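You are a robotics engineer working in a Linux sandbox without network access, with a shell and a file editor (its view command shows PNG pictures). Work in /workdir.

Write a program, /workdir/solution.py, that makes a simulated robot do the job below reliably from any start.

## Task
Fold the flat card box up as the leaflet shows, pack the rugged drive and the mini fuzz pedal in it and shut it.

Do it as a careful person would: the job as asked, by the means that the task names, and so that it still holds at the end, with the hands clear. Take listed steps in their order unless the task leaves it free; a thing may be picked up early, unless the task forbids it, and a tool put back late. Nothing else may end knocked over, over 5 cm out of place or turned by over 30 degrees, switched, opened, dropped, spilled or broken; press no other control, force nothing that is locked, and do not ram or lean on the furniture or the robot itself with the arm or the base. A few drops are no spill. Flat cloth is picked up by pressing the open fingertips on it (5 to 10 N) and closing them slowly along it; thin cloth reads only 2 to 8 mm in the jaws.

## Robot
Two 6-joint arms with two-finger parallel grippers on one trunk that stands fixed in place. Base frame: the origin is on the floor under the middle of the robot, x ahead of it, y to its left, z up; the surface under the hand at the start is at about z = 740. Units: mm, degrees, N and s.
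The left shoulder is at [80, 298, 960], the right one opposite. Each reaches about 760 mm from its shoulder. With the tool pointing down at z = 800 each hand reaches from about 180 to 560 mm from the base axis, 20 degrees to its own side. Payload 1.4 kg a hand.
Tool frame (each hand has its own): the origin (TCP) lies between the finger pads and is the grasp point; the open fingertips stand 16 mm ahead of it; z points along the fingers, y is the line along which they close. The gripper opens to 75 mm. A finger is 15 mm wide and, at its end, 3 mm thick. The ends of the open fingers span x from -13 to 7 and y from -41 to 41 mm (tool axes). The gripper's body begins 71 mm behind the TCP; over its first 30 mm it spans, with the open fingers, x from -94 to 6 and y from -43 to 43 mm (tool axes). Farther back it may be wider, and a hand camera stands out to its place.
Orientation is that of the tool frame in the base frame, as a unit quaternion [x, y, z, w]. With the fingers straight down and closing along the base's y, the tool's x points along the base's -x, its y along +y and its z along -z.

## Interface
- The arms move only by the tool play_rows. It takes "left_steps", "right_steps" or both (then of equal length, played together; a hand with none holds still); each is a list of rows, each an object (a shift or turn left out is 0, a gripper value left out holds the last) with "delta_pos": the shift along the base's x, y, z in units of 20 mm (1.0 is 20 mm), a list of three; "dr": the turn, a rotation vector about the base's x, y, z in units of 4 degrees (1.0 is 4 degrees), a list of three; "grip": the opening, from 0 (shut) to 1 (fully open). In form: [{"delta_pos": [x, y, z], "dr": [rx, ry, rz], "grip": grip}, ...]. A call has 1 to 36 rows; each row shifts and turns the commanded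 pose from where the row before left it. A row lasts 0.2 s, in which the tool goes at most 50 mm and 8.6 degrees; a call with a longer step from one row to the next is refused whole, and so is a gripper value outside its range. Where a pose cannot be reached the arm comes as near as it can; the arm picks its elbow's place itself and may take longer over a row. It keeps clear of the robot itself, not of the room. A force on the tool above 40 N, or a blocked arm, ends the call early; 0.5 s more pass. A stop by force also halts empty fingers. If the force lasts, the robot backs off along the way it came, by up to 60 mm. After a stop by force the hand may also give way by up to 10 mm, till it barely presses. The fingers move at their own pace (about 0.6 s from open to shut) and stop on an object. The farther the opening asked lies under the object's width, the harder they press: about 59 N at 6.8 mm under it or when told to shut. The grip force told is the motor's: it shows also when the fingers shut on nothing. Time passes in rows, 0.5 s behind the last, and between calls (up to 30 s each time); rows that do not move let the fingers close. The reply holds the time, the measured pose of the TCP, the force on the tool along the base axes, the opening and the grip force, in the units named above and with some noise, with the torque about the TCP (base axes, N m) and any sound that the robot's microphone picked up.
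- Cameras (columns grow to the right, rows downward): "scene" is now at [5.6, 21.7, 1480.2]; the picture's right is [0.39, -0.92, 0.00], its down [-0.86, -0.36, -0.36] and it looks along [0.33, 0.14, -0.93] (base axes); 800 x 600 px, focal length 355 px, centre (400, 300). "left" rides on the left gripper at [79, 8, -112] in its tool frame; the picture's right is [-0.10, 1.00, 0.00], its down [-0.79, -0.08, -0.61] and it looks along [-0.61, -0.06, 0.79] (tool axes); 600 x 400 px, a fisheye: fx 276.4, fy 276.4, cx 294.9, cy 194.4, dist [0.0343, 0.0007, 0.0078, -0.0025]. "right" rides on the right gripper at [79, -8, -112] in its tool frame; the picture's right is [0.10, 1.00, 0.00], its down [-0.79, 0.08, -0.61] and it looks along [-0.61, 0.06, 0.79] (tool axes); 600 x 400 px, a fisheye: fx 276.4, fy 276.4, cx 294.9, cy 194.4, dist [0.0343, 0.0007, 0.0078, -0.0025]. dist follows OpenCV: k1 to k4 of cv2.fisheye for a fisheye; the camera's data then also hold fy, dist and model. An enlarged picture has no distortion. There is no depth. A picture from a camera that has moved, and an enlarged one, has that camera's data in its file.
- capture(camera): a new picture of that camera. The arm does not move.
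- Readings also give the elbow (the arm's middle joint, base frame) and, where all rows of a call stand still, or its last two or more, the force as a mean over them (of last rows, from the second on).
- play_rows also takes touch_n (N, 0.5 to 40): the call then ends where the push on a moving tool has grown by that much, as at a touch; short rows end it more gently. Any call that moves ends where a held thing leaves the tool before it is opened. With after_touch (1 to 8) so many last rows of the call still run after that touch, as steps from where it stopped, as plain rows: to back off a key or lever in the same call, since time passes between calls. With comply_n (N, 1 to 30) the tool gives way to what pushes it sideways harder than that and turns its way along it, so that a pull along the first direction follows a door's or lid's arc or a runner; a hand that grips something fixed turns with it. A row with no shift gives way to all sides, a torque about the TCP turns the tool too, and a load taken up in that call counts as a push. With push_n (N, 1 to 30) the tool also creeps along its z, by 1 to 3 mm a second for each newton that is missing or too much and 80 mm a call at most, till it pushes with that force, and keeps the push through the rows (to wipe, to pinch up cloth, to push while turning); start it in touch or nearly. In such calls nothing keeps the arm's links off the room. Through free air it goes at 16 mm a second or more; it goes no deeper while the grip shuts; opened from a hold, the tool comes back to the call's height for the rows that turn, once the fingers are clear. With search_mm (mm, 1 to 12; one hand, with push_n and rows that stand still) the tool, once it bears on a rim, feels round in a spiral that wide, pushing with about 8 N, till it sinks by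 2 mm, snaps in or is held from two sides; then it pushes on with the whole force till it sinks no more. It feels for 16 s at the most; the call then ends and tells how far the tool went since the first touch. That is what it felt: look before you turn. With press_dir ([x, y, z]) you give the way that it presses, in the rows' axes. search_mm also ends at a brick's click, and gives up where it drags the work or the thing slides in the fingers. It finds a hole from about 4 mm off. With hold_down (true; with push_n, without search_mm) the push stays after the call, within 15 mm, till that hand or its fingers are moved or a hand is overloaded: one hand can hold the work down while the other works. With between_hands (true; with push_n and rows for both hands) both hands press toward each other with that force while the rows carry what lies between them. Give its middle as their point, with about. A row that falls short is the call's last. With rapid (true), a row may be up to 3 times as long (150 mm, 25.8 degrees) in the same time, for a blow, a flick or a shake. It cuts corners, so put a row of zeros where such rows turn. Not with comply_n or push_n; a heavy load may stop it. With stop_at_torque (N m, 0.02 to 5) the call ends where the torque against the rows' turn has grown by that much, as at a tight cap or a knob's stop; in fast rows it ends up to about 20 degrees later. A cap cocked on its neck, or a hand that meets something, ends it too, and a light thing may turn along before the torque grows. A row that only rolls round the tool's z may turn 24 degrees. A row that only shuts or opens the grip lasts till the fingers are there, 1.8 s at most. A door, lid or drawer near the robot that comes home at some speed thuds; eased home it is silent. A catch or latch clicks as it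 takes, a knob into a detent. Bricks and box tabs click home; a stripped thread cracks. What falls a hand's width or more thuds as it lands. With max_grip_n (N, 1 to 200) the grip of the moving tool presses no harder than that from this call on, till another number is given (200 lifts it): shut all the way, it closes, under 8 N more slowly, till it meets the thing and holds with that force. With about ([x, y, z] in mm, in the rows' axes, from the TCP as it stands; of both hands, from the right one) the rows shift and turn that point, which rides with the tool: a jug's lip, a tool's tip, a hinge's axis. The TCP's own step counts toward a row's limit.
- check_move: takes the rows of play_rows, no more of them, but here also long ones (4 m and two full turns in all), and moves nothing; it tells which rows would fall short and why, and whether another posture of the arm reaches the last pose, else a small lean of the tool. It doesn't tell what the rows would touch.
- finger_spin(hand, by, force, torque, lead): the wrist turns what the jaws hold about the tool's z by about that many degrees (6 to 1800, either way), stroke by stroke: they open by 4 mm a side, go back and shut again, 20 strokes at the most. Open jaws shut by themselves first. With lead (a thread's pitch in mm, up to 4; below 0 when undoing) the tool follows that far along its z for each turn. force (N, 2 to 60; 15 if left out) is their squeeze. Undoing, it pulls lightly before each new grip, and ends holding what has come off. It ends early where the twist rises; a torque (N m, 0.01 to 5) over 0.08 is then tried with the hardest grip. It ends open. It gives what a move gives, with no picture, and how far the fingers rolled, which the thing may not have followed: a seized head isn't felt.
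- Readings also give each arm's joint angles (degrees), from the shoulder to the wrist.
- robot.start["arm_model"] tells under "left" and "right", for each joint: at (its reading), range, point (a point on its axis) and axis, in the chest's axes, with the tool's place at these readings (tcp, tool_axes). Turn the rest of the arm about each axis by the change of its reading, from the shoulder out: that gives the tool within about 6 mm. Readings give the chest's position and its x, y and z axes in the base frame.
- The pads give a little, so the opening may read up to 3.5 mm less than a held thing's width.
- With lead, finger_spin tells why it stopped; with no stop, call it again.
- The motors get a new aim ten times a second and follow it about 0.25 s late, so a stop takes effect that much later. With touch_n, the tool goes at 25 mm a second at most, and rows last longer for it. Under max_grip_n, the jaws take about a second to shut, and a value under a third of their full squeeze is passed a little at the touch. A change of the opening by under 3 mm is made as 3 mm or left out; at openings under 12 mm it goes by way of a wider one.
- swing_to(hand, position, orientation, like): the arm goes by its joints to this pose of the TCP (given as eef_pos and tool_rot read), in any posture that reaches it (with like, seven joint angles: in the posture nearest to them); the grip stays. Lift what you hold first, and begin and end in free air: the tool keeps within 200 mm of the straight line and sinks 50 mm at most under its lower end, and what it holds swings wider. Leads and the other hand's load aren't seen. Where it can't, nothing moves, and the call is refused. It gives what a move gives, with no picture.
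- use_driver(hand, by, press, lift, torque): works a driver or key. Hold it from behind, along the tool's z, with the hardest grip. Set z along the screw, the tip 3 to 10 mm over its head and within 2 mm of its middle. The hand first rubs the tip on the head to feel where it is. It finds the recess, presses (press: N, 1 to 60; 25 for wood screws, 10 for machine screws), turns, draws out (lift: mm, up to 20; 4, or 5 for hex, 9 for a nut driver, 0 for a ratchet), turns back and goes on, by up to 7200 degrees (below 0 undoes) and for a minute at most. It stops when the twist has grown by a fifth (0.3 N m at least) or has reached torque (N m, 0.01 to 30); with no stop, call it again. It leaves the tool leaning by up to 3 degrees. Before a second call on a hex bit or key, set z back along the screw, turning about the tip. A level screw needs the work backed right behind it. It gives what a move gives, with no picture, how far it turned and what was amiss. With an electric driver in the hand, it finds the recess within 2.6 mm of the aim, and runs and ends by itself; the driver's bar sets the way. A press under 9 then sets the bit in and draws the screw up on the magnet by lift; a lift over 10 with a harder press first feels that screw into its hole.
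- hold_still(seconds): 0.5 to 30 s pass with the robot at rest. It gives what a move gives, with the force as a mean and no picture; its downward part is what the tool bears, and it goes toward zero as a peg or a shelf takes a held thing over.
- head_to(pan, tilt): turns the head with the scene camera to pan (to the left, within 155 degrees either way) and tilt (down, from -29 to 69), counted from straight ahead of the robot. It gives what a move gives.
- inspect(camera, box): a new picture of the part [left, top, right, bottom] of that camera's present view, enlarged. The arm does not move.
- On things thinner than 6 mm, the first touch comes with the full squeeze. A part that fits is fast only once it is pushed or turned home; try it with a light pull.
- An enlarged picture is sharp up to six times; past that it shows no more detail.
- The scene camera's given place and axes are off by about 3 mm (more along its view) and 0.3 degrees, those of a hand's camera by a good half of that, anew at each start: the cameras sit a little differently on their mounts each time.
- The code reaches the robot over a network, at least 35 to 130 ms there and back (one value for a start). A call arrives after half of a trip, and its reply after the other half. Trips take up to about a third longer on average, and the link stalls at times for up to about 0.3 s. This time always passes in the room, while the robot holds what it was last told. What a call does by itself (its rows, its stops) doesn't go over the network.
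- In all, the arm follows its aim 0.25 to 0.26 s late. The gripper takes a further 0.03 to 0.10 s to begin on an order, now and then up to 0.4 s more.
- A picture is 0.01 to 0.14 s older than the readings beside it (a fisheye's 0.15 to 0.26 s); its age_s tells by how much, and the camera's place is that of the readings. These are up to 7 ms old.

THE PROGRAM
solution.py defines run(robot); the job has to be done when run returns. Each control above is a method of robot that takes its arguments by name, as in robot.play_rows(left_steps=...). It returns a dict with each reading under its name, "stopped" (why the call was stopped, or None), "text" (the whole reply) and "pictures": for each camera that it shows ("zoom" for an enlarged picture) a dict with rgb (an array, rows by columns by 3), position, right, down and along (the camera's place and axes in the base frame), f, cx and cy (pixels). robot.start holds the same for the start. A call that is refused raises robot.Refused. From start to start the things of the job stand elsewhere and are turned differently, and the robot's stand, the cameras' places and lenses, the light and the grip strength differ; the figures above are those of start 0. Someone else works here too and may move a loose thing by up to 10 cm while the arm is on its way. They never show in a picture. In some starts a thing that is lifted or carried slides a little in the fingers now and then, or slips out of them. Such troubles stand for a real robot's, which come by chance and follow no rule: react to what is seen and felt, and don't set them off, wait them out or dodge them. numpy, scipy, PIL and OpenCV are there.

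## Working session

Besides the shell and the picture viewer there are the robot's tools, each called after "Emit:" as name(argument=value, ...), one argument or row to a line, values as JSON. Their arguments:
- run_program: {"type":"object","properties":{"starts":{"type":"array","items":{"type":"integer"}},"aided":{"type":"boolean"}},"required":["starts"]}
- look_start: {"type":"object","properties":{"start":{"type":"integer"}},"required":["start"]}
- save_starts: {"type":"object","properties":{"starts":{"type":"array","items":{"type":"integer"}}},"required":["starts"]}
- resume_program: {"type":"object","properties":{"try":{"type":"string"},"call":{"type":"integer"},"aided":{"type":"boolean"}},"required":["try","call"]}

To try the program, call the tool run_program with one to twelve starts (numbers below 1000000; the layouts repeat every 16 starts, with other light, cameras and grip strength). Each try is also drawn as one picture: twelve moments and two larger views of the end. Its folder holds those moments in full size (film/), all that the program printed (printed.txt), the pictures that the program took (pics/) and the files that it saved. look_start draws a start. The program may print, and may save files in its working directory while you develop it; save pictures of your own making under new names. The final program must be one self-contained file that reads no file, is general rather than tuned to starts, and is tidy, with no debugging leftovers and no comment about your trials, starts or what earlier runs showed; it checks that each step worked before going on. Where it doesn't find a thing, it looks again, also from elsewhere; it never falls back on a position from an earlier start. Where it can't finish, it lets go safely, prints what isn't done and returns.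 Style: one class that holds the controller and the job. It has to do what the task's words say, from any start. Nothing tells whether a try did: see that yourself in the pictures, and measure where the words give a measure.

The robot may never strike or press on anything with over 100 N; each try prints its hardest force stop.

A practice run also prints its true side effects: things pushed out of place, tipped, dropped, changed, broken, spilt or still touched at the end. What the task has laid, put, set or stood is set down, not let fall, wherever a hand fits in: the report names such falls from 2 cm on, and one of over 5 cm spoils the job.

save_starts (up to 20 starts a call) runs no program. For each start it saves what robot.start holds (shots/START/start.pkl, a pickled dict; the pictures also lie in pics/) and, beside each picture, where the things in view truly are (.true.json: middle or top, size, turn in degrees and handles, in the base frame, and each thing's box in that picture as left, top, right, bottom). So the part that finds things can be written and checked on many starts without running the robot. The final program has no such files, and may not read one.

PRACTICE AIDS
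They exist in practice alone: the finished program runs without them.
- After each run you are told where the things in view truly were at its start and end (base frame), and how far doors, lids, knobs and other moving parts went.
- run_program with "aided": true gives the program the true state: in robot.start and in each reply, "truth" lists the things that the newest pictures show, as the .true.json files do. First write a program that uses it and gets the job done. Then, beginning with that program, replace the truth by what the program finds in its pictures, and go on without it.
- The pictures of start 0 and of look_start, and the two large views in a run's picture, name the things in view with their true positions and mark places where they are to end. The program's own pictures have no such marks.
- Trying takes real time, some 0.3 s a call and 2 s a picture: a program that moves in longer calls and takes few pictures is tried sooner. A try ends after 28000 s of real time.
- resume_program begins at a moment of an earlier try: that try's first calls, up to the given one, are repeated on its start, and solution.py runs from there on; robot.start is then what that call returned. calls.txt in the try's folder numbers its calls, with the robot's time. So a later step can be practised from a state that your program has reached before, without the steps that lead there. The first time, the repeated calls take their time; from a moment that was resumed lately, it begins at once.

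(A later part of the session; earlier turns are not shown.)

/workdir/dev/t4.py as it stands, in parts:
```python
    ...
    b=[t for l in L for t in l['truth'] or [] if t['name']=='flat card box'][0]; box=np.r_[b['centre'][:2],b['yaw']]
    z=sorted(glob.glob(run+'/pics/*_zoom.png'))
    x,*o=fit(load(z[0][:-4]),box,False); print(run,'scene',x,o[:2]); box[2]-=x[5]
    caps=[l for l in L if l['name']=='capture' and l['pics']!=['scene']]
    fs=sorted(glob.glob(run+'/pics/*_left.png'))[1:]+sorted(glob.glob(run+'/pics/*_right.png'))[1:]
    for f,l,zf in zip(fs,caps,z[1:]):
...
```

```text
truly, at the end (base frame, mm): flat card box middle [390.0, 81.0, 741.0], turned -86.0 degrees; rugged drive middle [391.0, 109.0, 752.0], turned -87.0 degrees; flat card box inside top [392.0, 81.0, 743.0], turned -86.0 degrees; cleaner bottle cap middle [241.0, -420.0, 748.0], turned 90.0 degrees; folded teal t-shirt middle [365.0, 457.0, 771.0], turned -89.0 degrees; duster middle [386.0, -344.0, 756.0], its own corners [[372.0, -228.0, 742.0], [313.0, -317.0, 741.0], [302.0, -437.0, 741.0], [453.0, -351.0, 741.0]], 29% lying open; folded teal t-shirt middle [373.0, 462.0, 750.0], turned -91.0 degrees; head cleaner bottle middle [495.0, -435.0, 780.0], turned -90.0 degrees; swab tube middle [500.0, -315.0, 780.0], turned -90.0 degrees; flat card box left side middle [384.0, 172.0, 763.0], turned to 90.0 degrees (shut 90.0, open 0.0); flat card box left front ear middle [323.0, 141.0, 763.0], turned to 89.5 degrees (shut 90.0, open 0.0); flat card box left lid wing middle [390.0, 166.0, 765.0], turned to 96.2 degrees (shut 90.0, open 0.0); dust brush middle [500.0, -255.0, 776.0], turned -90.0 degrees; caddy middle [364.0, -600.0, 766.0], turned -90.0 degrees; flat card box wall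 top middle [327.0, 77.0, 785.0], turned to 86.5 degrees (shut 90.0, open 0.0); splicing tape roll middle [550.0, -370.0, 746.0], turned -90.0 degrees
truly, parts that move: flat card box left front ear turns from 90 (shut) to 0 (open) degrees: -0 at the start, -70.7 to 151.6 on the way, 89.5 at the end; flat card box left side turns from 90 (shut) to 0 (open) degrees: 0 at the start, 0 to 158.3 on the way, 90 at the end; flat card box front wall turns from 90 (shut) to 0 (open) degrees: -0 at the start, -0.4 to 90.8 on the way, 89.3 at the end; flat card box wall top turns from 90 (shut) to 0 (open) degrees: -0 at the start, -0 to 97.9 on the way, 86.5 at the end; flat card box inner wall turns from 90 (shut) to 0 (open) degrees: -0 at the start, -0 to 113.5 on the way, 92.6 at the end; flat card box right front ear turns from 90 (shut) to 0 (open) degrees: -0 at the start, -73.5 to 156.5 on the way, 89.5 at the end; flat card box left back ear turns from 90 (shut) to 0 (open) degrees: 0 at the start, -70.7 to 162.1 on the way, 90 at the end; flat card box back wall turns from 90 (shut) to 0 (open) degrees: -0 at the start, -0.3 to 90.9 on the way, 87.4 at the end
The box is folded, packed and shut.

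start 1051: the program ran to its end; ended at 1201 s after 651 calls; force stops 0; side effects: none; picture: runs/146_start1051/film.png
truly, at the start (base frame, mm): flat card box middle [370.0, 47.0, 741.0], turned -76.0 degrees; rugged drive middle [413.0, -160.0, 749.0], turned -11.0 degrees; flat card box inside top [371.0, 47.0, 743.0], turned -76.0 degrees; mini fuzz pedal middle [298.0, -165.0, 756.0], turned 147.0 degrees; cleaner bottle cap middle [241.0, -420.0, 748.0], turned 90.0 degrees; flat card box wall top middle [260.0, 20.0, 741.0], turned to -0.0 degrees (shut 90.0, open 0.0); flat card box front wall middle [284.0, 26.0, 741.0], turned to -0.0 degrees (shut 90.0, open 0.0); flat card box inner wall middle [236.0, 14.0, 741.0], turned to 0.0 degrees (shut 90.0, open 0.0); flat card box left front ear middle [255.0, 135.0, 741.0], turned to -0.0 degrees (shut 90.0, open 0.0); flat card box left side middle [343.0, 157.0, 741.0], turned to 0.0 degrees (shut 90.0, open 0.0); flat card box right front ear middle [309.0, -84.0, 741.0], turned to -0.0 degrees (shut 90.0, open 0.0); flat card box right side middle [397.0, -63.0, 741.0], turned to 0.0 degrees (shut 90.0, open 0.0); duster middle [386.0, -344.0, 756.0], its own corners [[372.0, -228.0, 742.0], [313.0, -317.0, 741.0], [302.0, -437.0, 741.0], [453.0, -351.0, 741.0]], 29% lying open; flat card box back wall middle [455.0, 68.0, 741.0], turned to -0.0 degrees (shut 90.0, open 0.0); caddy middle [364.0, -600.0, 766.0], turned -90.0 degrees; flat card box left back ear middle [428.0, 177.0, 741.0], turned to 0.0 degrees (shut 90.0, open 0.0)
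truly, at the end (base frame, mm): flat card box middle [390.0, 77.0, 741.0], turned -87.0 degrees; rugged drive middle [396.0, 106.0, 752.0], turned -88.0 degrees; flat card box inside top [392.0, 77.0, 743.0], turned -87.0 degrees; cleaner bottle cap middle [241.0, -420.0, 748.0], turned 90.0 degrees; folded teal t-shirt middle [365.0, 457.0, 771.0], turned -89.0 degrees; duster middle [386.0, -344.0, 756.0], its own corners [[372.0, -228.0, 742.0], [313.0, -317.0, 741.0], [302.0, -437.0, 741.0], [453.0, -351.0, 741.0]], 29% lying open; folded teal t-shirt middle [373.0, 462.0, 750.0], turned -91.0 degrees; head cleaner bottle middle [495.0, -435.0, 780.0], turned -90.0 degrees; swab tube middle [500.0, -315.0, 780.0], turned -90.0 degrees; flat card box left side middle [385.0, 168.0, 763.0], turned to 89.9 degrees (shut 90.0, open 0.0); flat card box left front ear middle [323.0, 137.0, 763.0], turned to 89.5 degrees (shut 90.0, open 0.0); flat card box left lid wing middle [390.0, 162.0, 767.0], turned to 97.0 degrees (shut 90.0, open 0.0); dust brush middle [500.0, -255.0, 776.0], turned -90.0 degrees; caddy middle [364.0, -600.0, 766.0], turned -90.0 degrees; flat card box wall top middle [326.0, 73.0, 785.0], turned to 90.3 degrees (shut 90.0, open 0.0); flat card box left back ear middle [449.0, 147.0, 763.0], turned to 90.0 degrees (shut 90.0, open 0.0)
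truly, parts that move: flat card box wall top turns from 90 (shut) to 0 (open) degrees: -0 at the start, -0 to 98 on the way, 90.3 at the end; flat card box front wall turns from 90 (shut) to 0 (open) degrees: -0 at the start, -0.2 to 91.1 on the way, 89.3 at the end; flat card box inner wall turns from 90 (shut) to 0 (open) degrees: 0 at the start, 0 to 110.3 on the way, 88.7 at the end; flat card box left front ear turns from 90 (shut) to 0 (open) degrees: -0 at the start, -71.1 to 160.7 on the way, 89.5 at the end; flat card box left side turns from 90 (shut) to 0 (open) degrees: 0 at the start, 0 to 158.4 on the way, 89.9 at the end; flat card box right front ear turns from 90 (shut) to 0 (open) degrees: -0 at the start, -71.5 to 158.9 on the way, 89.6 at the end; flat card box right side turns from 90 (shut) to 0 (open) degrees: 0 at the start, 0 to 158.6 on the way, 91 at the end; flat card box back wall turns from 90 (shut) to 0 (open) degrees: -0 at the start, -0.3 to 90.8 on the way, 87.3 at the end
The box is folded, packed and shut.

start 1052: the program ran to its end; ended at 1007 s after 529 calls; force stops 1, the hardest at 40 N; side effects: none; picture: runs/146_start1052/film.png
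truly, at the start (base frame, mm): flat card box middle [441.0, 22.0, 741.0], turned -90.0 degrees; rugged drive middle [571.0, -219.0, 749.0], turned 153.0 degrees; flat card box inside top [443.0, 22.0, 743.0], turned -90.0 degrees; mini fuzz pedal middle [374.0, -228.0, 756.0], turned 29.0 degrees; folded teal t-shirt middle [465.0, 407.0, 771.0], turned -89.0 degrees; folded teal t-shirt middle [473.0, 412.0, 750.0], turned -91.0 degrees; flat card box right front ear middle [351.0, -91.0, 741.0], turned to -0.0 degrees (shut 90.0, open 0.0); flat card box right side middle [441.0, -91.0, 741.0], turned to 0.0 degrees (shut 90.0, open 0.0); duster middle [486.0, -394.0, 756.0], its own corners [[472.0, -278.0, 742.0], [413.0, -367.0, 741.0], [402.0, -487.0, 741.0], [553.0, -401.0, 741.0]], 29% lying open; cleaner bottle cap middle [341.0, -470.0, 748.0], turned 90.0 degrees; flat card box right back ear middle [529.0, -91.0, 741.0], turned to 0.0 degrees (shut 90.0, open 0.0); flat card box inner wall middle [303.0, 22.0, 741.0], turned to -0.0 degrees (shut 90.0, open 0.0); flat card box wall top middle [328.0, 22.0, 741.0], turned to -0.0 degrees (shut 90.0, open 0.0); flat card box front wall middle [353.0, 22.0, 741.0], turned to -0.0 degrees (shut 90.0, open 0.0); dust brush middle [600.0, -305.0, 776.0], turned -90.0 degrees; swab tube middle [600.0, -365.0, 780.0], turned -90.0 degrees
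truly, at the end (base frame, mm): flat card box middle [379.0, 75.0, 741.0], turned -87.0 degrees; rugged drive middle [384.0, 103.0, 752.0], turned 92.0 degrees; flat card box inside top [381.0, 75.0, 743.0], turned -87.0 degrees; cleaner bottle cap middle [341.0, -470.0, 748.0], turned 90.0 degrees; folded teal t-shirt middle [465.0, 407.0, 771.0], turned -89.0 degrees; folded teal t-shirt middle [473.0, 412.0, 750.0], turned -91.0 degrees; flat card box left side middle [374.0, 166.0, 763.0], turned to 91.4 degrees (shut 90.0, open 0.0); flat card box left lid wing middle [379.0, 160.0, 770.0], turned to 100.6 degrees (shut 90.0, open 0.0); flat card box left front ear middle [312.0, 135.0, 762.0], turned to 89.6 degrees (shut 90.0, open 0.0); duster middle [486.0, -394.0, 756.0], its own corners [[472.0, -278.0, 742.0], [413.0, -367.0, 741.0], [402.0, -487.0, 741.0], [553.0, -401.0, 741.0]], 29% lying open; flat card box wall top middle [316.0, 72.0, 785.0], turned to 87.9 degrees (shut 90.0, open 0.0); flat card box left back ear middle [439.0, 146.0, 762.0], turned to 89.7 degrees (shut 90.0, open 0.0); flat card box lid flap middle [324.0, 72.0, 769.0], turned to 87.3 degrees (shut 90.0, open 0.0); flat card box front wall middle [313.0, 71.0, 763.0], turned to 89.3 degrees (shut 90.0, open 0.0); flat card box inner wall middle [320.0, 72.0, 764.0], turned to 91.2 degrees (shut 90.0, open 0.0); flat card box lid middle [386.0, 76.0, 785.0], turned to 92.1 degrees (shut 90.0, open 0.0)
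truly, parts that move: flat card box right front ear turns from 90 (shut) to 0 (open) degrees: -0 at the start, -72.8 to 149.8 on the way, 89.6 at the end; flat card box right side turns from 90 (shut) to 0 (open) degrees: 0 at the start, 0 to 159 on the way, 91.4 at the end; flat card box right back ear turns from 90 (shut) to 0 (open) degrees: 0 at the start, -72.7 to 166.9 on the way, 89.9 at the end; flat card box inner wall turns from 90 (shut) to 0 (open) degrees: -0 at the start, -1.3 to 111.1 on the way, 91.2 at the end; flat card box wall top turns from 90 (shut) to 0 (open) degrees: -0 at the start, -0.6 to 99.2 on the way, 87.9 at the end; flat card box front wall turns from 90 (shut) to 0 (open) degrees: -0 at the start, -0 to 91.2 on the way, 89.3 at the end; flat card box left front ear turns from 90 (shut) to 0 (open) degrees: -0 at the start, -71.7 to 154.4 on the way, 89.6 at the end; flat card box left side turns from 90 (shut) to 0 (open) degrees: 0 at the start, 0 to 158.6 on the way, 91.4 at the end
The box is folded, packed and shut.

start 1053: the program ran to its end; ended at 1095 s after 572 calls; force stops 1, the hardest at 40 N; side effects: none; picture: runs/146_start1053/film.png
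truly, at the start (base frame, mm): flat card box middle [332.0, 72.0, 741.0], turned -71.0 degrees; rugged drive middle [481.0, -154.0, 749.0], turned -56.0 degrees; flat card box inside top [333.0, 72.0, 743.0], turned -71.0 degrees; mini fuzz pedal middle [343.0, -172.0, 756.0], turned 107.0 degrees; flat card box left side middle [296.0, 179.0, 741.0], turned to 0.0 degrees (shut 90.0, open 0.0); flat card box back wall middle [415.0, 100.0, 741.0], turned to -0.0 degrees (shut 90.0, open 0.0); flat card box front wall middle [248.0, 43.0, 741.0], turned to -0.0 degrees (shut 90.0, open 0.0); dust brush middle [500.0, -255.0, 776.0], turned -90.0 degrees; flat card box wall top middle [225.0, 35.0, 741.0], turned to -0.0 degrees (shut 90.0, open 0.0); flat card box left back ear middle [379.0, 207.0, 741.0], turned to 0.0 degrees (shut 90.0, open 0.0); flat card box left front ear middle [210.0, 150.0, 741.0], turned to -0.0 degrees (shut 90.0, open 0.0); flat card box right front ear middle [283.0, -64.0, 741.0], turned to 0.0 degrees (shut 90.0, open 0.0); flat card box inner wall middle [202.0, 27.0, 741.0], turned to -0.0 degrees (shut 90.0, open 0.0); flat card box right side middle [368.0, -36.0, 741.0], turned to 0.0 degrees (shut 90.0, open 0.0); duster middle [386.0, -344.0, 756.0], its own corners [[372.0, -228.0, 742.0], [313.0, -317.0, 741.0], [302.0, -437.0, 741.0], [453.0, -351.0, 741.0]], 29% lying open; swab tube middle [500.0, -315.0, 780.0], turned -90.0 degrees
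truly, at the end (base frame, mm): flat card box middle [385.0, 81.0, 741.0], turned -86.0 degrees; rugged drive middle [392.0, 111.0, 752.0], turned -87.0 degrees; flat card box inside top [387.0, 81.0, 743.0], turned -86.0 degrees; cleaner bottle cap middle [241.0, -420.0, 748.0], turned 90.0 degrees; folded teal t-shirt middle [365.0, 457.0, 771.0], turned -89.0 degrees; duster middle [386.0, -344.0, 756.0], its own corners [[372.0, -228.0, 742.0], [313.0, -317.0, 741.0], [302.0, -437.0, 741.0], [453.0, -351.0, 741.0]], 29% lying open; folded teal t-shirt middle [373.0, 462.0, 750.0], turned -91.0 degrees; head cleaner bottle middle [495.0, -435.0, 780.0], turned -90.0 degrees; swab tube middle [500.0, -315.0, 780.0], turned -90.0 degrees; flat card box left side middle [378.0, 172.0, 763.0], turned to 90.4 degrees (shut 90.0, open 0.0); flat card box left lid wing middle [383.0, 166.0, 769.0], turned to 99.3 degrees (shut 90.0, open 0.0); flat card box left front ear middle [317.0, 140.0, 763.0], turned to 89.6 degrees (shut 90.0, open 0.0); dust brush middle [500.0, -255.0, 776.0], turned -90.0 degrees; caddy middle [364.0, -600.0, 766.0], turned -90.0 degrees; flat card box wall top middle [322.0, 76.0, 784.0], turned to 91.4 degrees (shut 90.0, open 0.0); flat card box left back ear middle [443.0, 153.0, 763.0], turned to 89.6 degrees (shut 90.0, open 0.0)
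truly, parts that move: flat card box left side turns from 90 (shut) to 0 (open) degrees: 0 at the start, 0 to 157.9 on the way, 90.4 at the end; flat card box back wall turns from 90 (shut) to 0 (open) degrees: -0 at the start, -0.1 to 90.9 on the way, 87.1 at the end; flat card box front wall turns from 90 (shut) to 0 (open) degrees: -0 at the start, -0.2 to 90.8 on the way, 89.3 at the end; flat card box wall top turns from 90 (shut) to 0 (open) degrees: -0 at the start, -0 to 99 on the way, 91.4 at the end; flat card box left back ear turns from 90 (shut) to 0 (open) degrees: 0 at the start, -69.2 to 162.6 on the way, 89.6 at the end; flat card box left front ear turns from 90 (shut) to 0 (open) degrees: -0 at the start, -69.2 to 157.1 on the way, 89.6 at the end; flat card box right front ear turns from 90 (shut) to 0 (open) degrees: 0 at the start, -67.3 to 153.9 on the way, 89.6 at the end; flat card box inner wall turns from 90 (shut) to 0 (open) degrees: -0 at the start, -0 to 110.7 on the way, 87.6 at the end
The box is folded, packed and shut.

start 1055: the program ran to its end; ended at 1135 s after 627 calls; force stops 1, the hardest at 40 N; side effects: none; picture: runs/146_start1055/film.png
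truly, at the start (base frame, mm): flat card box middle [380.0, 167.0, 741.0], turned -73.0 degrees; rugged drive middle [558.0, -46.0, 749.0], turned -125.0 degrees; flat card box inside top [382.0, 167.0, 743.0], turned -73.0 degrees; mini fuzz pedal middle [368.0, -75.0, 756.0], turned -23.0 degrees; flat card box left side middle [348.0, 275.0, 741.0], turned to 0.0 degrees (shut 90.0, open 0.0); flat card box left front ear middle [262.0, 249.0, 741.0], turned to -0.0 degrees (shut 90.0, open 0.0); flat card box front wall middle [296.0, 142.0, 741.0], turned to -0.0 degrees (shut 90.0, open 0.0); caddy middle [414.0, -500.0, 766.0], turned -90.0 degrees; flat card box wall top middle [272.0, 135.0, 741.0], turned to -0.0 degrees (shut 90.0, open 0.0); flat card box inner wall middle [248.0, 128.0, 741.0], turned to -0.0 degrees (shut 90.0, open 0.0); flat card box left back ear middle [432.0, 300.0, 741.0], turned to 0.0 degrees (shut 90.0, open 0.0); flat card box back wall middle [465.0, 192.0, 741.0], turned to -0.0 degrees (shut 90.0, open 0.0); cleaner bottle cap middle [291.0, -320.0, 748.0], turned 90.0 degrees; flat card box right side middle [413.0, 58.0, 741.0], turned to 0.0 degrees (shut 90.0, open 0.0); flat card box right front ear middle [326.0, 33.0, 741.0], turned to 0.0 degrees (shut 90.0, open 0.0); head cleaner bottle middle [545.0, -335.0, 780.0], turned -90.0 degrees
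truly, at the end (base frame, mm): flat card box middle [378.0, 87.0, 741.0], turned -84.0 degrees; rugged drive middle [378.0, 119.0, 752.0], turned -85.0 degrees; flat card box inside top [379.0, 87.0, 743.0], turned -84.0 degrees; cleaner bottle cap middle [291.0, -320.0, 748.0], turned 90.0 degrees; duster middle [436.0, -244.0, 756.0], its own corners [[422.0, -128.0, 742.0], [363.0, -217.0, 741.0], [352.0, -337.0, 741.0], [503.0, -251.0, 741.0]], 29% lying open; flat card box left side middle [369.0, 178.0, 763.0], turned to 89.9 degrees (shut 90.0, open 0.0); folded teal t-shirt middle [415.0, 557.0, 771.0], turned -89.0 degrees; flat card box left lid wing middle [374.0, 171.0, 768.0], turned to 99.4 degrees (shut 90.0, open 0.0); caddy middle [414.0, -500.0, 766.0], turned -90.0 degrees; folded teal t-shirt middle [423.0, 562.0, 750.0], turned -91.0 degrees; flat card box left back ear middle [434.0, 160.0, 763.0], turned to 89.3 degrees (shut 90.0, open 0.0); head cleaner bottle middle [545.0, -335.0, 780.0], turned -90.0 degrees; flat card box wall top middle [314.0, 81.0, 785.0], turned to 85.9 degrees (shut 90.0, open 0.0); flat card box lid flap middle [323.0, 81.0, 766.0], turned to 86.0 degrees (shut 90.0, open 0.0); flat card box front wall middle [311.0, 80.0, 763.0], turned to 89.3 degrees (shut 90.0, open 0.0); flat card box inner wall middle [318.0, 81.0, 764.0], turned to 93.1 degrees (shut 90.0, open 0.0)
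truly, parts that move: flat card box left side turns from 90 (shut) to 0 (open) degrees: 0 at the start, 0 to 158.3 on the way, 89.9 at the end; flat card box left front ear turns from 90 (shut) to 0 (open) degrees: -0 at the start, -70.7 to 156.5 on the way, 89.6 at the end; flat card box front wall turns from 90 (shut) to 0 (open) degrees: -0 at the start, -0.2 to 91 on the way, 89.3 at the end; flat card box wall top turns from 90 (shut) to 0 (open) degrees: -0 at the start, -0.1 to 98.2 on the way, 85.9 at the end; flat card box inner wall turns from 90 (shut) to 0 (open) degrees: -0 at the start, -0 to 110.4 on the way, 93.1 at the end; flat card box left back ear turns from 90 (shut) to 0 (open) degrees: 0 at the start, -70.6 to 164 on the way, 89.3 at the end; flat card box back wall turns from 90 (shut) to 0 (open) degrees: -0 at the start, -0.3 to 90.8 on the way, 87.1 at the end; flat card box right side turns from 90 (shut) to 0 (open) degrees: 0 at the start, -0.1 to 159.1 on the way, 90.4 at the end
The box is folded, packed and shut.

start 1082: the program ran to its end; ended at 1243 s after 670 calls; force stops 0; side effects: none; picture: runs/146_start1082/film.png
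truly, at the start (base frame, mm): flat card box middle [507.0, 239.0, 741.0], turned -146.0 degrees; rugged drive middle [594.0, -88.0, 749.0], turned -5.0 degrees; flat card box inside top [508.0, 238.0, 743.0], turned -146.0 degrees; mini fuzz pedal middle [470.0, -59.0, 756.0], turned -80.0 degrees; flat card box right front ear middle [363.0, 251.0, 741.0], turned to -0.0 degrees (shut 90.0, open 0.0); cleaner bottle cap middle [391.0, -320.0, 748.0], turned 90.0 degrees; flat card box right side middle [413.0, 176.0, 741.0], turned to 0.0 degrees (shut 90.0, open 0.0); flat card box inner wall middle [430.0, 353.0, 741.0], turned to 0.0 degrees (shut 90.0, open 0.0); flat card box wall top middle [444.0, 333.0, 741.0], turned to 0.0 degrees (shut 90.0, open 0.0); flat card box front wall middle [458.0, 312.0, 741.0], turned to -0.0 degrees (shut 90.0, open 0.0); caddy middle [514.0, -500.0, 766.0], turned -90.0 degrees; flat card box right back ear middle [463.0, 103.0, 741.0], turned to 0.0 degrees (shut 90.0, open 0.0); cracked roller middle [475.0, -700.0, 747.0], turned -90.0 degrees; duster middle [536.0, -244.0, 756.0], its own corners [[522.0, -128.0, 742.0], [463.0, -217.0, 741.0], [452.0, -337.0, 741.0], [604.0, -250.0, 741.0]], 29% lying open; flat card box back wall middle [557.0, 166.0, 741.0], turned to 0.0 degrees (shut 90.0, open 0.0); flat card box left front ear middle [550.0, 377.0, 741.0], turned to -0.0 degrees (shut 90.0, open 0.0)
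truly, at the end (base frame, mm): flat card box middle [405.0, 76.0, 741.0], turned -86.0 degrees; rugged drive middle [408.0, 106.0, 752.0], turned 94.0 degrees; flat card box inside top [407.0, 76.0, 743.0], turned -86.0 degrees; cleaner bottle cap middle [391.0, -320.0, 748.0], turned 90.0 degrees; flat card box left side middle [399.0, 167.0, 763.0], turned to 89.5 degrees (shut 90.0, open 0.0); flat card box left lid wing middle [404.0, 160.0, 769.0], turned to 98.5 degrees (shut 90.0, open 0.0); flat card box wall top middle [342.0, 71.0, 785.0], turned to 85.9 degrees (shut 90.0, open 0.0); flat card box lid flap middle [350.0, 72.0, 768.0], turned to 86.8 degrees (shut 90.0, open 0.0); flat card box front wall middle [338.0, 71.0, 763.0], turned to 89.3 degrees (shut 90.0, open 0.0); folded teal t-shirt middle [514.0, 557.0, 771.0], turned -89.0 degrees; duster middle [536.0, -244.0, 755.0], its own corners [[522.0, -128.0, 742.0], [463.0, -217.0, 741.0], [452.0, -337.0, 741.0], [604.0, -250.0, 741.0]], 29% lying open; flat card box inner wall middle [345.0, 72.0, 764.0], turned to 93.1 degrees (shut 90.0, open 0.0); flat card box lid middle [412.0, 76.0, 785.0], turned to 92.6 degrees (shut 90.0, open 0.0); caddy middle [514.0, -500.0, 766.0], turned -90.0 degrees; folded teal t-shirt middle [523.0, 562.0, 750.0], turned -91.0 degrees; flat card box back wall middle [473.0, 80.0, 763.0], turned to 87.1 degrees (shut 90.0, open 0.0)
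truly, parts that move: flat card box right front ear turns from 90 (shut) to 0 (open) degrees: -0 at the start, -69.7 to 155.6 on the way, 89.6 at the end; flat card box right side turns from 90 (shut) to 0 (open) degrees: 0 at the start, -0.1 to 158.1 on the way, 91.5 at the end; flat card box inner wall turns from 90 (shut) to 0 (open) degrees: 0 at the start, 0 to 110.8 on the way, 93.1 at the end; flat card box wall top turns from 90 (shut) to 0 (open) degrees: 0 at the start, 0 to 99 on the way, 85.9 at the end; flat card box front wall turns from 90 (shut) to 0 (open) degrees: -0 at the start, -2.6 to 91 on the way, 89.3 at the end; flat card box right back ear turns from 90 (shut) to 0 (open) degrees: 0 at the start, -69.7 to 169.4 on the way, 89.7 at the end; flat card box back wall turns from 90 (shut) to 0 (open) degrees: 0 at the start, -0.3 to 90.8 on the way, 87.1 at the end; flat card box left front ear turns from 90 (shut) to 0 (open) degrees: -0 at the start, -39.8 to 148.4 on the way, 89.5 at the end
The box is folded, packed and shut.

start 1098: the program ran to its end; ended at 1315 s after 684 calls; force stops 0; side effects: none; picture: runs/146_start1098/film.png
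truly, at the start (base frame, mm): flat card box middle [507.0, 239.0, 741.0], turned -146.0 degrees; rugged drive middle [594.0, -88.0, 749.0], turned -5.0 degrees; flat card box inside top [508.0, 238.0, 743.0], turned -146.0 degrees; mini fuzz pedal middle [470.0, -59.0, 756.0], turned -80.0 degrees; flat card box right front ear middle [363.0, 251.0, 741.0], turned to -0.0 degrees (shut 90.0, open 0.0); cleaner bottle cap middle [391.0, -320.0, 748.0], turned 90.0 degrees; flat card box right side middle [413.0, 176.0, 741.0], turned to 0.0 degrees (shut 90.0, open 0.0); caddy middle [514.0, -500.0, 766.0], turned -90.0 degrees; flat card box front wall middle [458.0, 312.0, 741.0], turned to -0.0 degrees (shut 90.0, open 0.0); flat card box wall top middle [444.0, 333.0, 741.0], turned to 0.0 degrees (shut 90.0, open 0.0); flat card box inner wall middle [430.0, 353.0, 741.0], turned to 0.0 degrees (shut 90.0, open 0.0); flat card box right back ear middle [463.0, 103.0, 741.0], turned to 0.0 degrees (shut 90.0, open 0.0); cracked roller middle [475.0, -700.0, 747.0], turned -90.0 degrees; duster middle [536.0, -244.0, 756.0], its own corners [[522.0, -128.0, 742.0], [463.0, -217.0, 741.0], [452.0, -337.0, 741.0], [604.0, -250.0, 741.0]], 29% lying open; flat card box back wall middle [557.0, 166.0, 741.0], turned to 0.0 degrees (shut 90.0, open 0.0); head cleaner bottle middle [645.0, -335.0, 780.0], turned -90.0 degrees
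truly, at the end (base frame, mm): flat card box middle [396.0, 77.0, 741.0], turned -84.0 degrees; rugged drive middle [396.0, 108.0, 752.0], turned 96.0 degrees; flat card box inside top [398.0, 77.0, 743.0], turned -84.0 degrees; cleaner bottle cap middle [391.0, -320.0, 748.0], turned 90.0 degrees; flat card box left side middle [386.0, 168.0, 763.0], turned to 90.0 degrees (shut 90.0, open 0.0); flat card box left lid wing middle [391.0, 161.0, 769.0], turned to 100.4 degrees (shut 90.0, open 0.0); flat card box wall top middle [333.0, 70.0, 785.0], turned to 85.1 degrees (shut 90.0, open 0.0); folded teal t-shirt middle [514.0, 557.0, 771.0], turned -89.0 degrees; flat card box lid flap middle [341.0, 71.0, 769.0], turned to 87.1 degrees (shut 90.0, open 0.0); flat card box front wall middle [330.0, 70.0, 763.0], turned to 89.3 degrees (shut 90.0, open 0.0); duster middle [536.0, -244.0, 755.0], its own corners [[521.0, -128.0, 742.0], [463.0, -217.0, 741.0], [452.0, -337.0, 741.0], [604.0, -250.0, 741.0]], 29% lying open; flat card box inner wall middle [337.0, 71.0, 764.0], turned to 93.9 degrees (shut 90.0, open 0.0); flat card box lid middle [403.0, 78.0, 785.0], turned to 92.3 degrees (shut 90.0, open 0.0); folded teal t-shirt middle [523.0, 562.0, 750.0], turned -91.0 degrees; caddy middle [514.0, -500.0, 766.0], turned -90.0 degrees; flat card box back wall middle [463.0, 85.0, 763.0], turned to 87.1 degrees (shut 90.0, open 0.0)
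truly, parts that move: flat card box right front ear turns from 90 (shut) to 0 (open) degrees: -0 at the start, -71.2 to 158.8 on the way, 89.6 at the end; flat card box right side turns from 90 (shut) to 0 (open) degrees: 0 at the start, -0.1 to 158.5 on the way, 91.3 at the end; flat card box front wall turns from 90 (shut) to 0 (open) degrees: -0 at the start, -3.3 to 91.4 on the way, 89.3 at the end; flat card box wall top turns from 90 (shut) to 0 (open) degrees: 0 at the start, -1.3 to 98.8 on the way, 85.1 at the end; flat card box inner wall turns from 90 (shut) to 0 (open) degrees: 0 at the start, -1.1 to 110.1 on the way, 93.9 at the end; flat card box right back ear turns from 90 (shut) to 0 (open) degrees: 0 at the start, -71.1 to 165.8 on the way, 90.8 at the end; flat card box back wall turns from 90 (shut) to 0 (open) degrees: 0 at the start, 0 to 90.8 on the way, 87.1 at the end; flat card box left front ear turns from 90 (shut) to 0 (open) degrees: -0 at the start, -48.4 to 158.9 on the way, 89.6 at the end
The box is folded, packed and shut.
```

```bash
cd /workdir && cmp solution.py dev/final_146.py && echo same && ls -d */146_* 2>/dev/null | head -20; ls; cat dev/pc.py; cat dev/mont.py
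```

```text
same
runs/146_start1037
runs/146_start1043
runs/146_start1044
runs/146_start1046
runs/146_start1048
runs/146_start1049
runs/146_start1051
runs/146_start1052
runs/146_start1053
runs/146_start1055
runs/146_start1082
runs/146_start1098
__pycache__
dev
dev_bak1
pics
runs
shots
solution.py
start0
# pc.py run t0 t1 : pictures with their call numbers and times
import sys,glob,os
d=glob.glob(f'/workdir/runs/{sys.argv[1]}')[0]
calls=[l.split() for l in open(d+'/calls.txt') if l[0].isdigit()]
pc=[c for c in calls if c[3] in('capture','inspect')]
pics=sorted(os.path.basename(p) for p in glob.glob(d+'/pics/*.png') if not os.path.basename(p).startswith('000'))
pics=pics[len(pics)-len(pc):]
last=None;out=''
for c,p in zip(pc,pics):
    if float(sys.argv[2])<=float(c[1])<=float(sys.argv[3]):
        if last is None or int(c[0])>last+1: out+=f'\ncall {c[0]} t {c[1]}:'
        out+=' '+p[:-4]; last=int(c[0])
print(out)
import sys,cv2,numpy as np,glob,os
# usage: mont.py cols scale files...   -> pics/m.png
cols=int(sys.argv[1]); sc=float(sys.argv[2]); fs=sys.argv[3:]
ims=[]
W,H=int(800*sc),int(600*sc)
for f in fs:
    im=cv2.imread(f); k=min(W/im.shape[1],H/im.shape[0]); im=cv2.resize(im,None,fx=k,fy=k,interpolation=cv2.INTER_AREA)
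    o=np.zeros((H,W,3),np.uint8); o[:im.shape[0],:im.shape[1]]=im[:H,:W]
    cv2.putText(o,os.path.basename(f)[:-4],(4,16),0,0.5,(0,0,0),3);cv2.putText(o,os.path.basename(f)[:-4],(4,16),0,0.5,(255,255,255),1); ims.append(o)
while len(ims)%cols: ims.append(np.zeros((H,W,3),np.uint8))
cv2.imwrite('/workdir/pics/m.png',np.vstack([np.hstack(ims[i:i+cols]) for i in range(0,len(ims),cols)]))
```

```bash
cd /workdir && ls runs/146_start1043 runs/146_start1043/film; tail -30 runs/146_start1043/calls.txt; cat runs/146_start1043/printed.txt; python3 dev/pc.py 146_start1043 0 10000 | tail -12
```

```text
runs/146_start1043:
calls.txt
film
film.png
pics
printed.txt
solution.py

runs/146_start1043/film:
00_0s.png
01_79s.png
02_164s.png
03_261s.png
04_354s.png
05_465s.png
06_561s.png
07_634s.png
08_790s.png
09_934s.png
10_1051s.png
11_1174s.png
580 1098.5 s play_rows
581 1099.8 s play_rows
582 1101.8 s play_rows
583 1105.8 s play_rows
584 1107.9 s play_rows
585 1113.3 s play_rows
586 1118.4 s play_rows
587 1119.5 s play_rows
588 1121.9 s play_rows
589 1123.3 s play_rows
590 1125.2 s play_rows
591 1126.4 s play_rows
592 1127.7 s play_rows
593 1128.9 s play_rows
594 1130.3 s play_rows
595 1132.4 s play_rows
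596 1134.8 s play_rows
597 1136.7 s play_rows
598 1149.3 s hold_still
599 1150.7 s play_rows
600 1152.0 s play_rows
601 1153.2 s play_rows
602 1156.9 s play_rows
603 1158.5 s play_rows
604 1163.5 s play_rows
605 1163.7 s inspect
606 1168.6 s play_rows
607 1169.7 s hold_still
608 1169.9 s capture
609 1173.6 s play_rows
The box is folded, packed and shut.
call 410 t 750.6: 452_zoom
call 418 t 766.0: 460_zoom
call 435 t 802.7: 478_zoom 479_zoom
call 483 t 915.7: 528_zoom
call 504 t 962.0: 550_zoom 551_scene 552_zoom
call 531 t 1017.2: 578_zoom 579_scene 580_zoom
call 536 t 1023.0: 583_left
call 551 t 1050.4: 598_zoom 599_scene 600_zoom 601_scene 602_zoom
call 558 t 1058.2: 605_right
call 576 t 1089.5: 623_zoom 624_scene 625_zoom
call 605 t 1163.7: 653_zoom
call 608 t 1169.9: 656_right
```

```bash
cd /workdir && python3 - <<'E'
import glob,os,cv2,numpy as np
runs=sorted(glob.glob('runs/146_*'))
def tile(f,label,W=400,H=300):
    im=cv2.imread(f); k=min(W/im.shape[1],H/im.shape[0]); im=cv2.resize(im,None,fx=k,fy=k,interpolation=cv2.INTER_AREA)
    o=np.zeros((H,W,3),np.uint8); o[:im.shape[0],:im.shape[1]]=im[:H,:W]
    cv2.putText(o,label,(4,16),0,0.5,(0,0,0),3);cv2.putText(o,label,(4,16),0,0.5,(255,255,255),1); return o
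rows=[]
for r in runs:
    z=sorted(glob.glob(r+'/pics/*_zoom.png'),key=lambda p:int(os.path.basename(p).split('_')[0]))
    h=sorted(glob.glob(r+'/pics/*_right.png'),key=lambda p:int(os.path.basename(p).split('_')[0]))
    n=r.split('start')[1]
    rows.append(np.hstack([tile(z[-3],n+' '+os.path.basename(z[-3])),tile(z[-1],n+' '+os.path.basename(z[-1])),tile(h[-1],n+' '+os.path.basename(h[-1]))]))
for i in range(3):
    cv2.imwrite(f'pics/end146_{i}.png',np.vstack(rows[4*i:4*i+4]))
E
```

```text
(no output)
```

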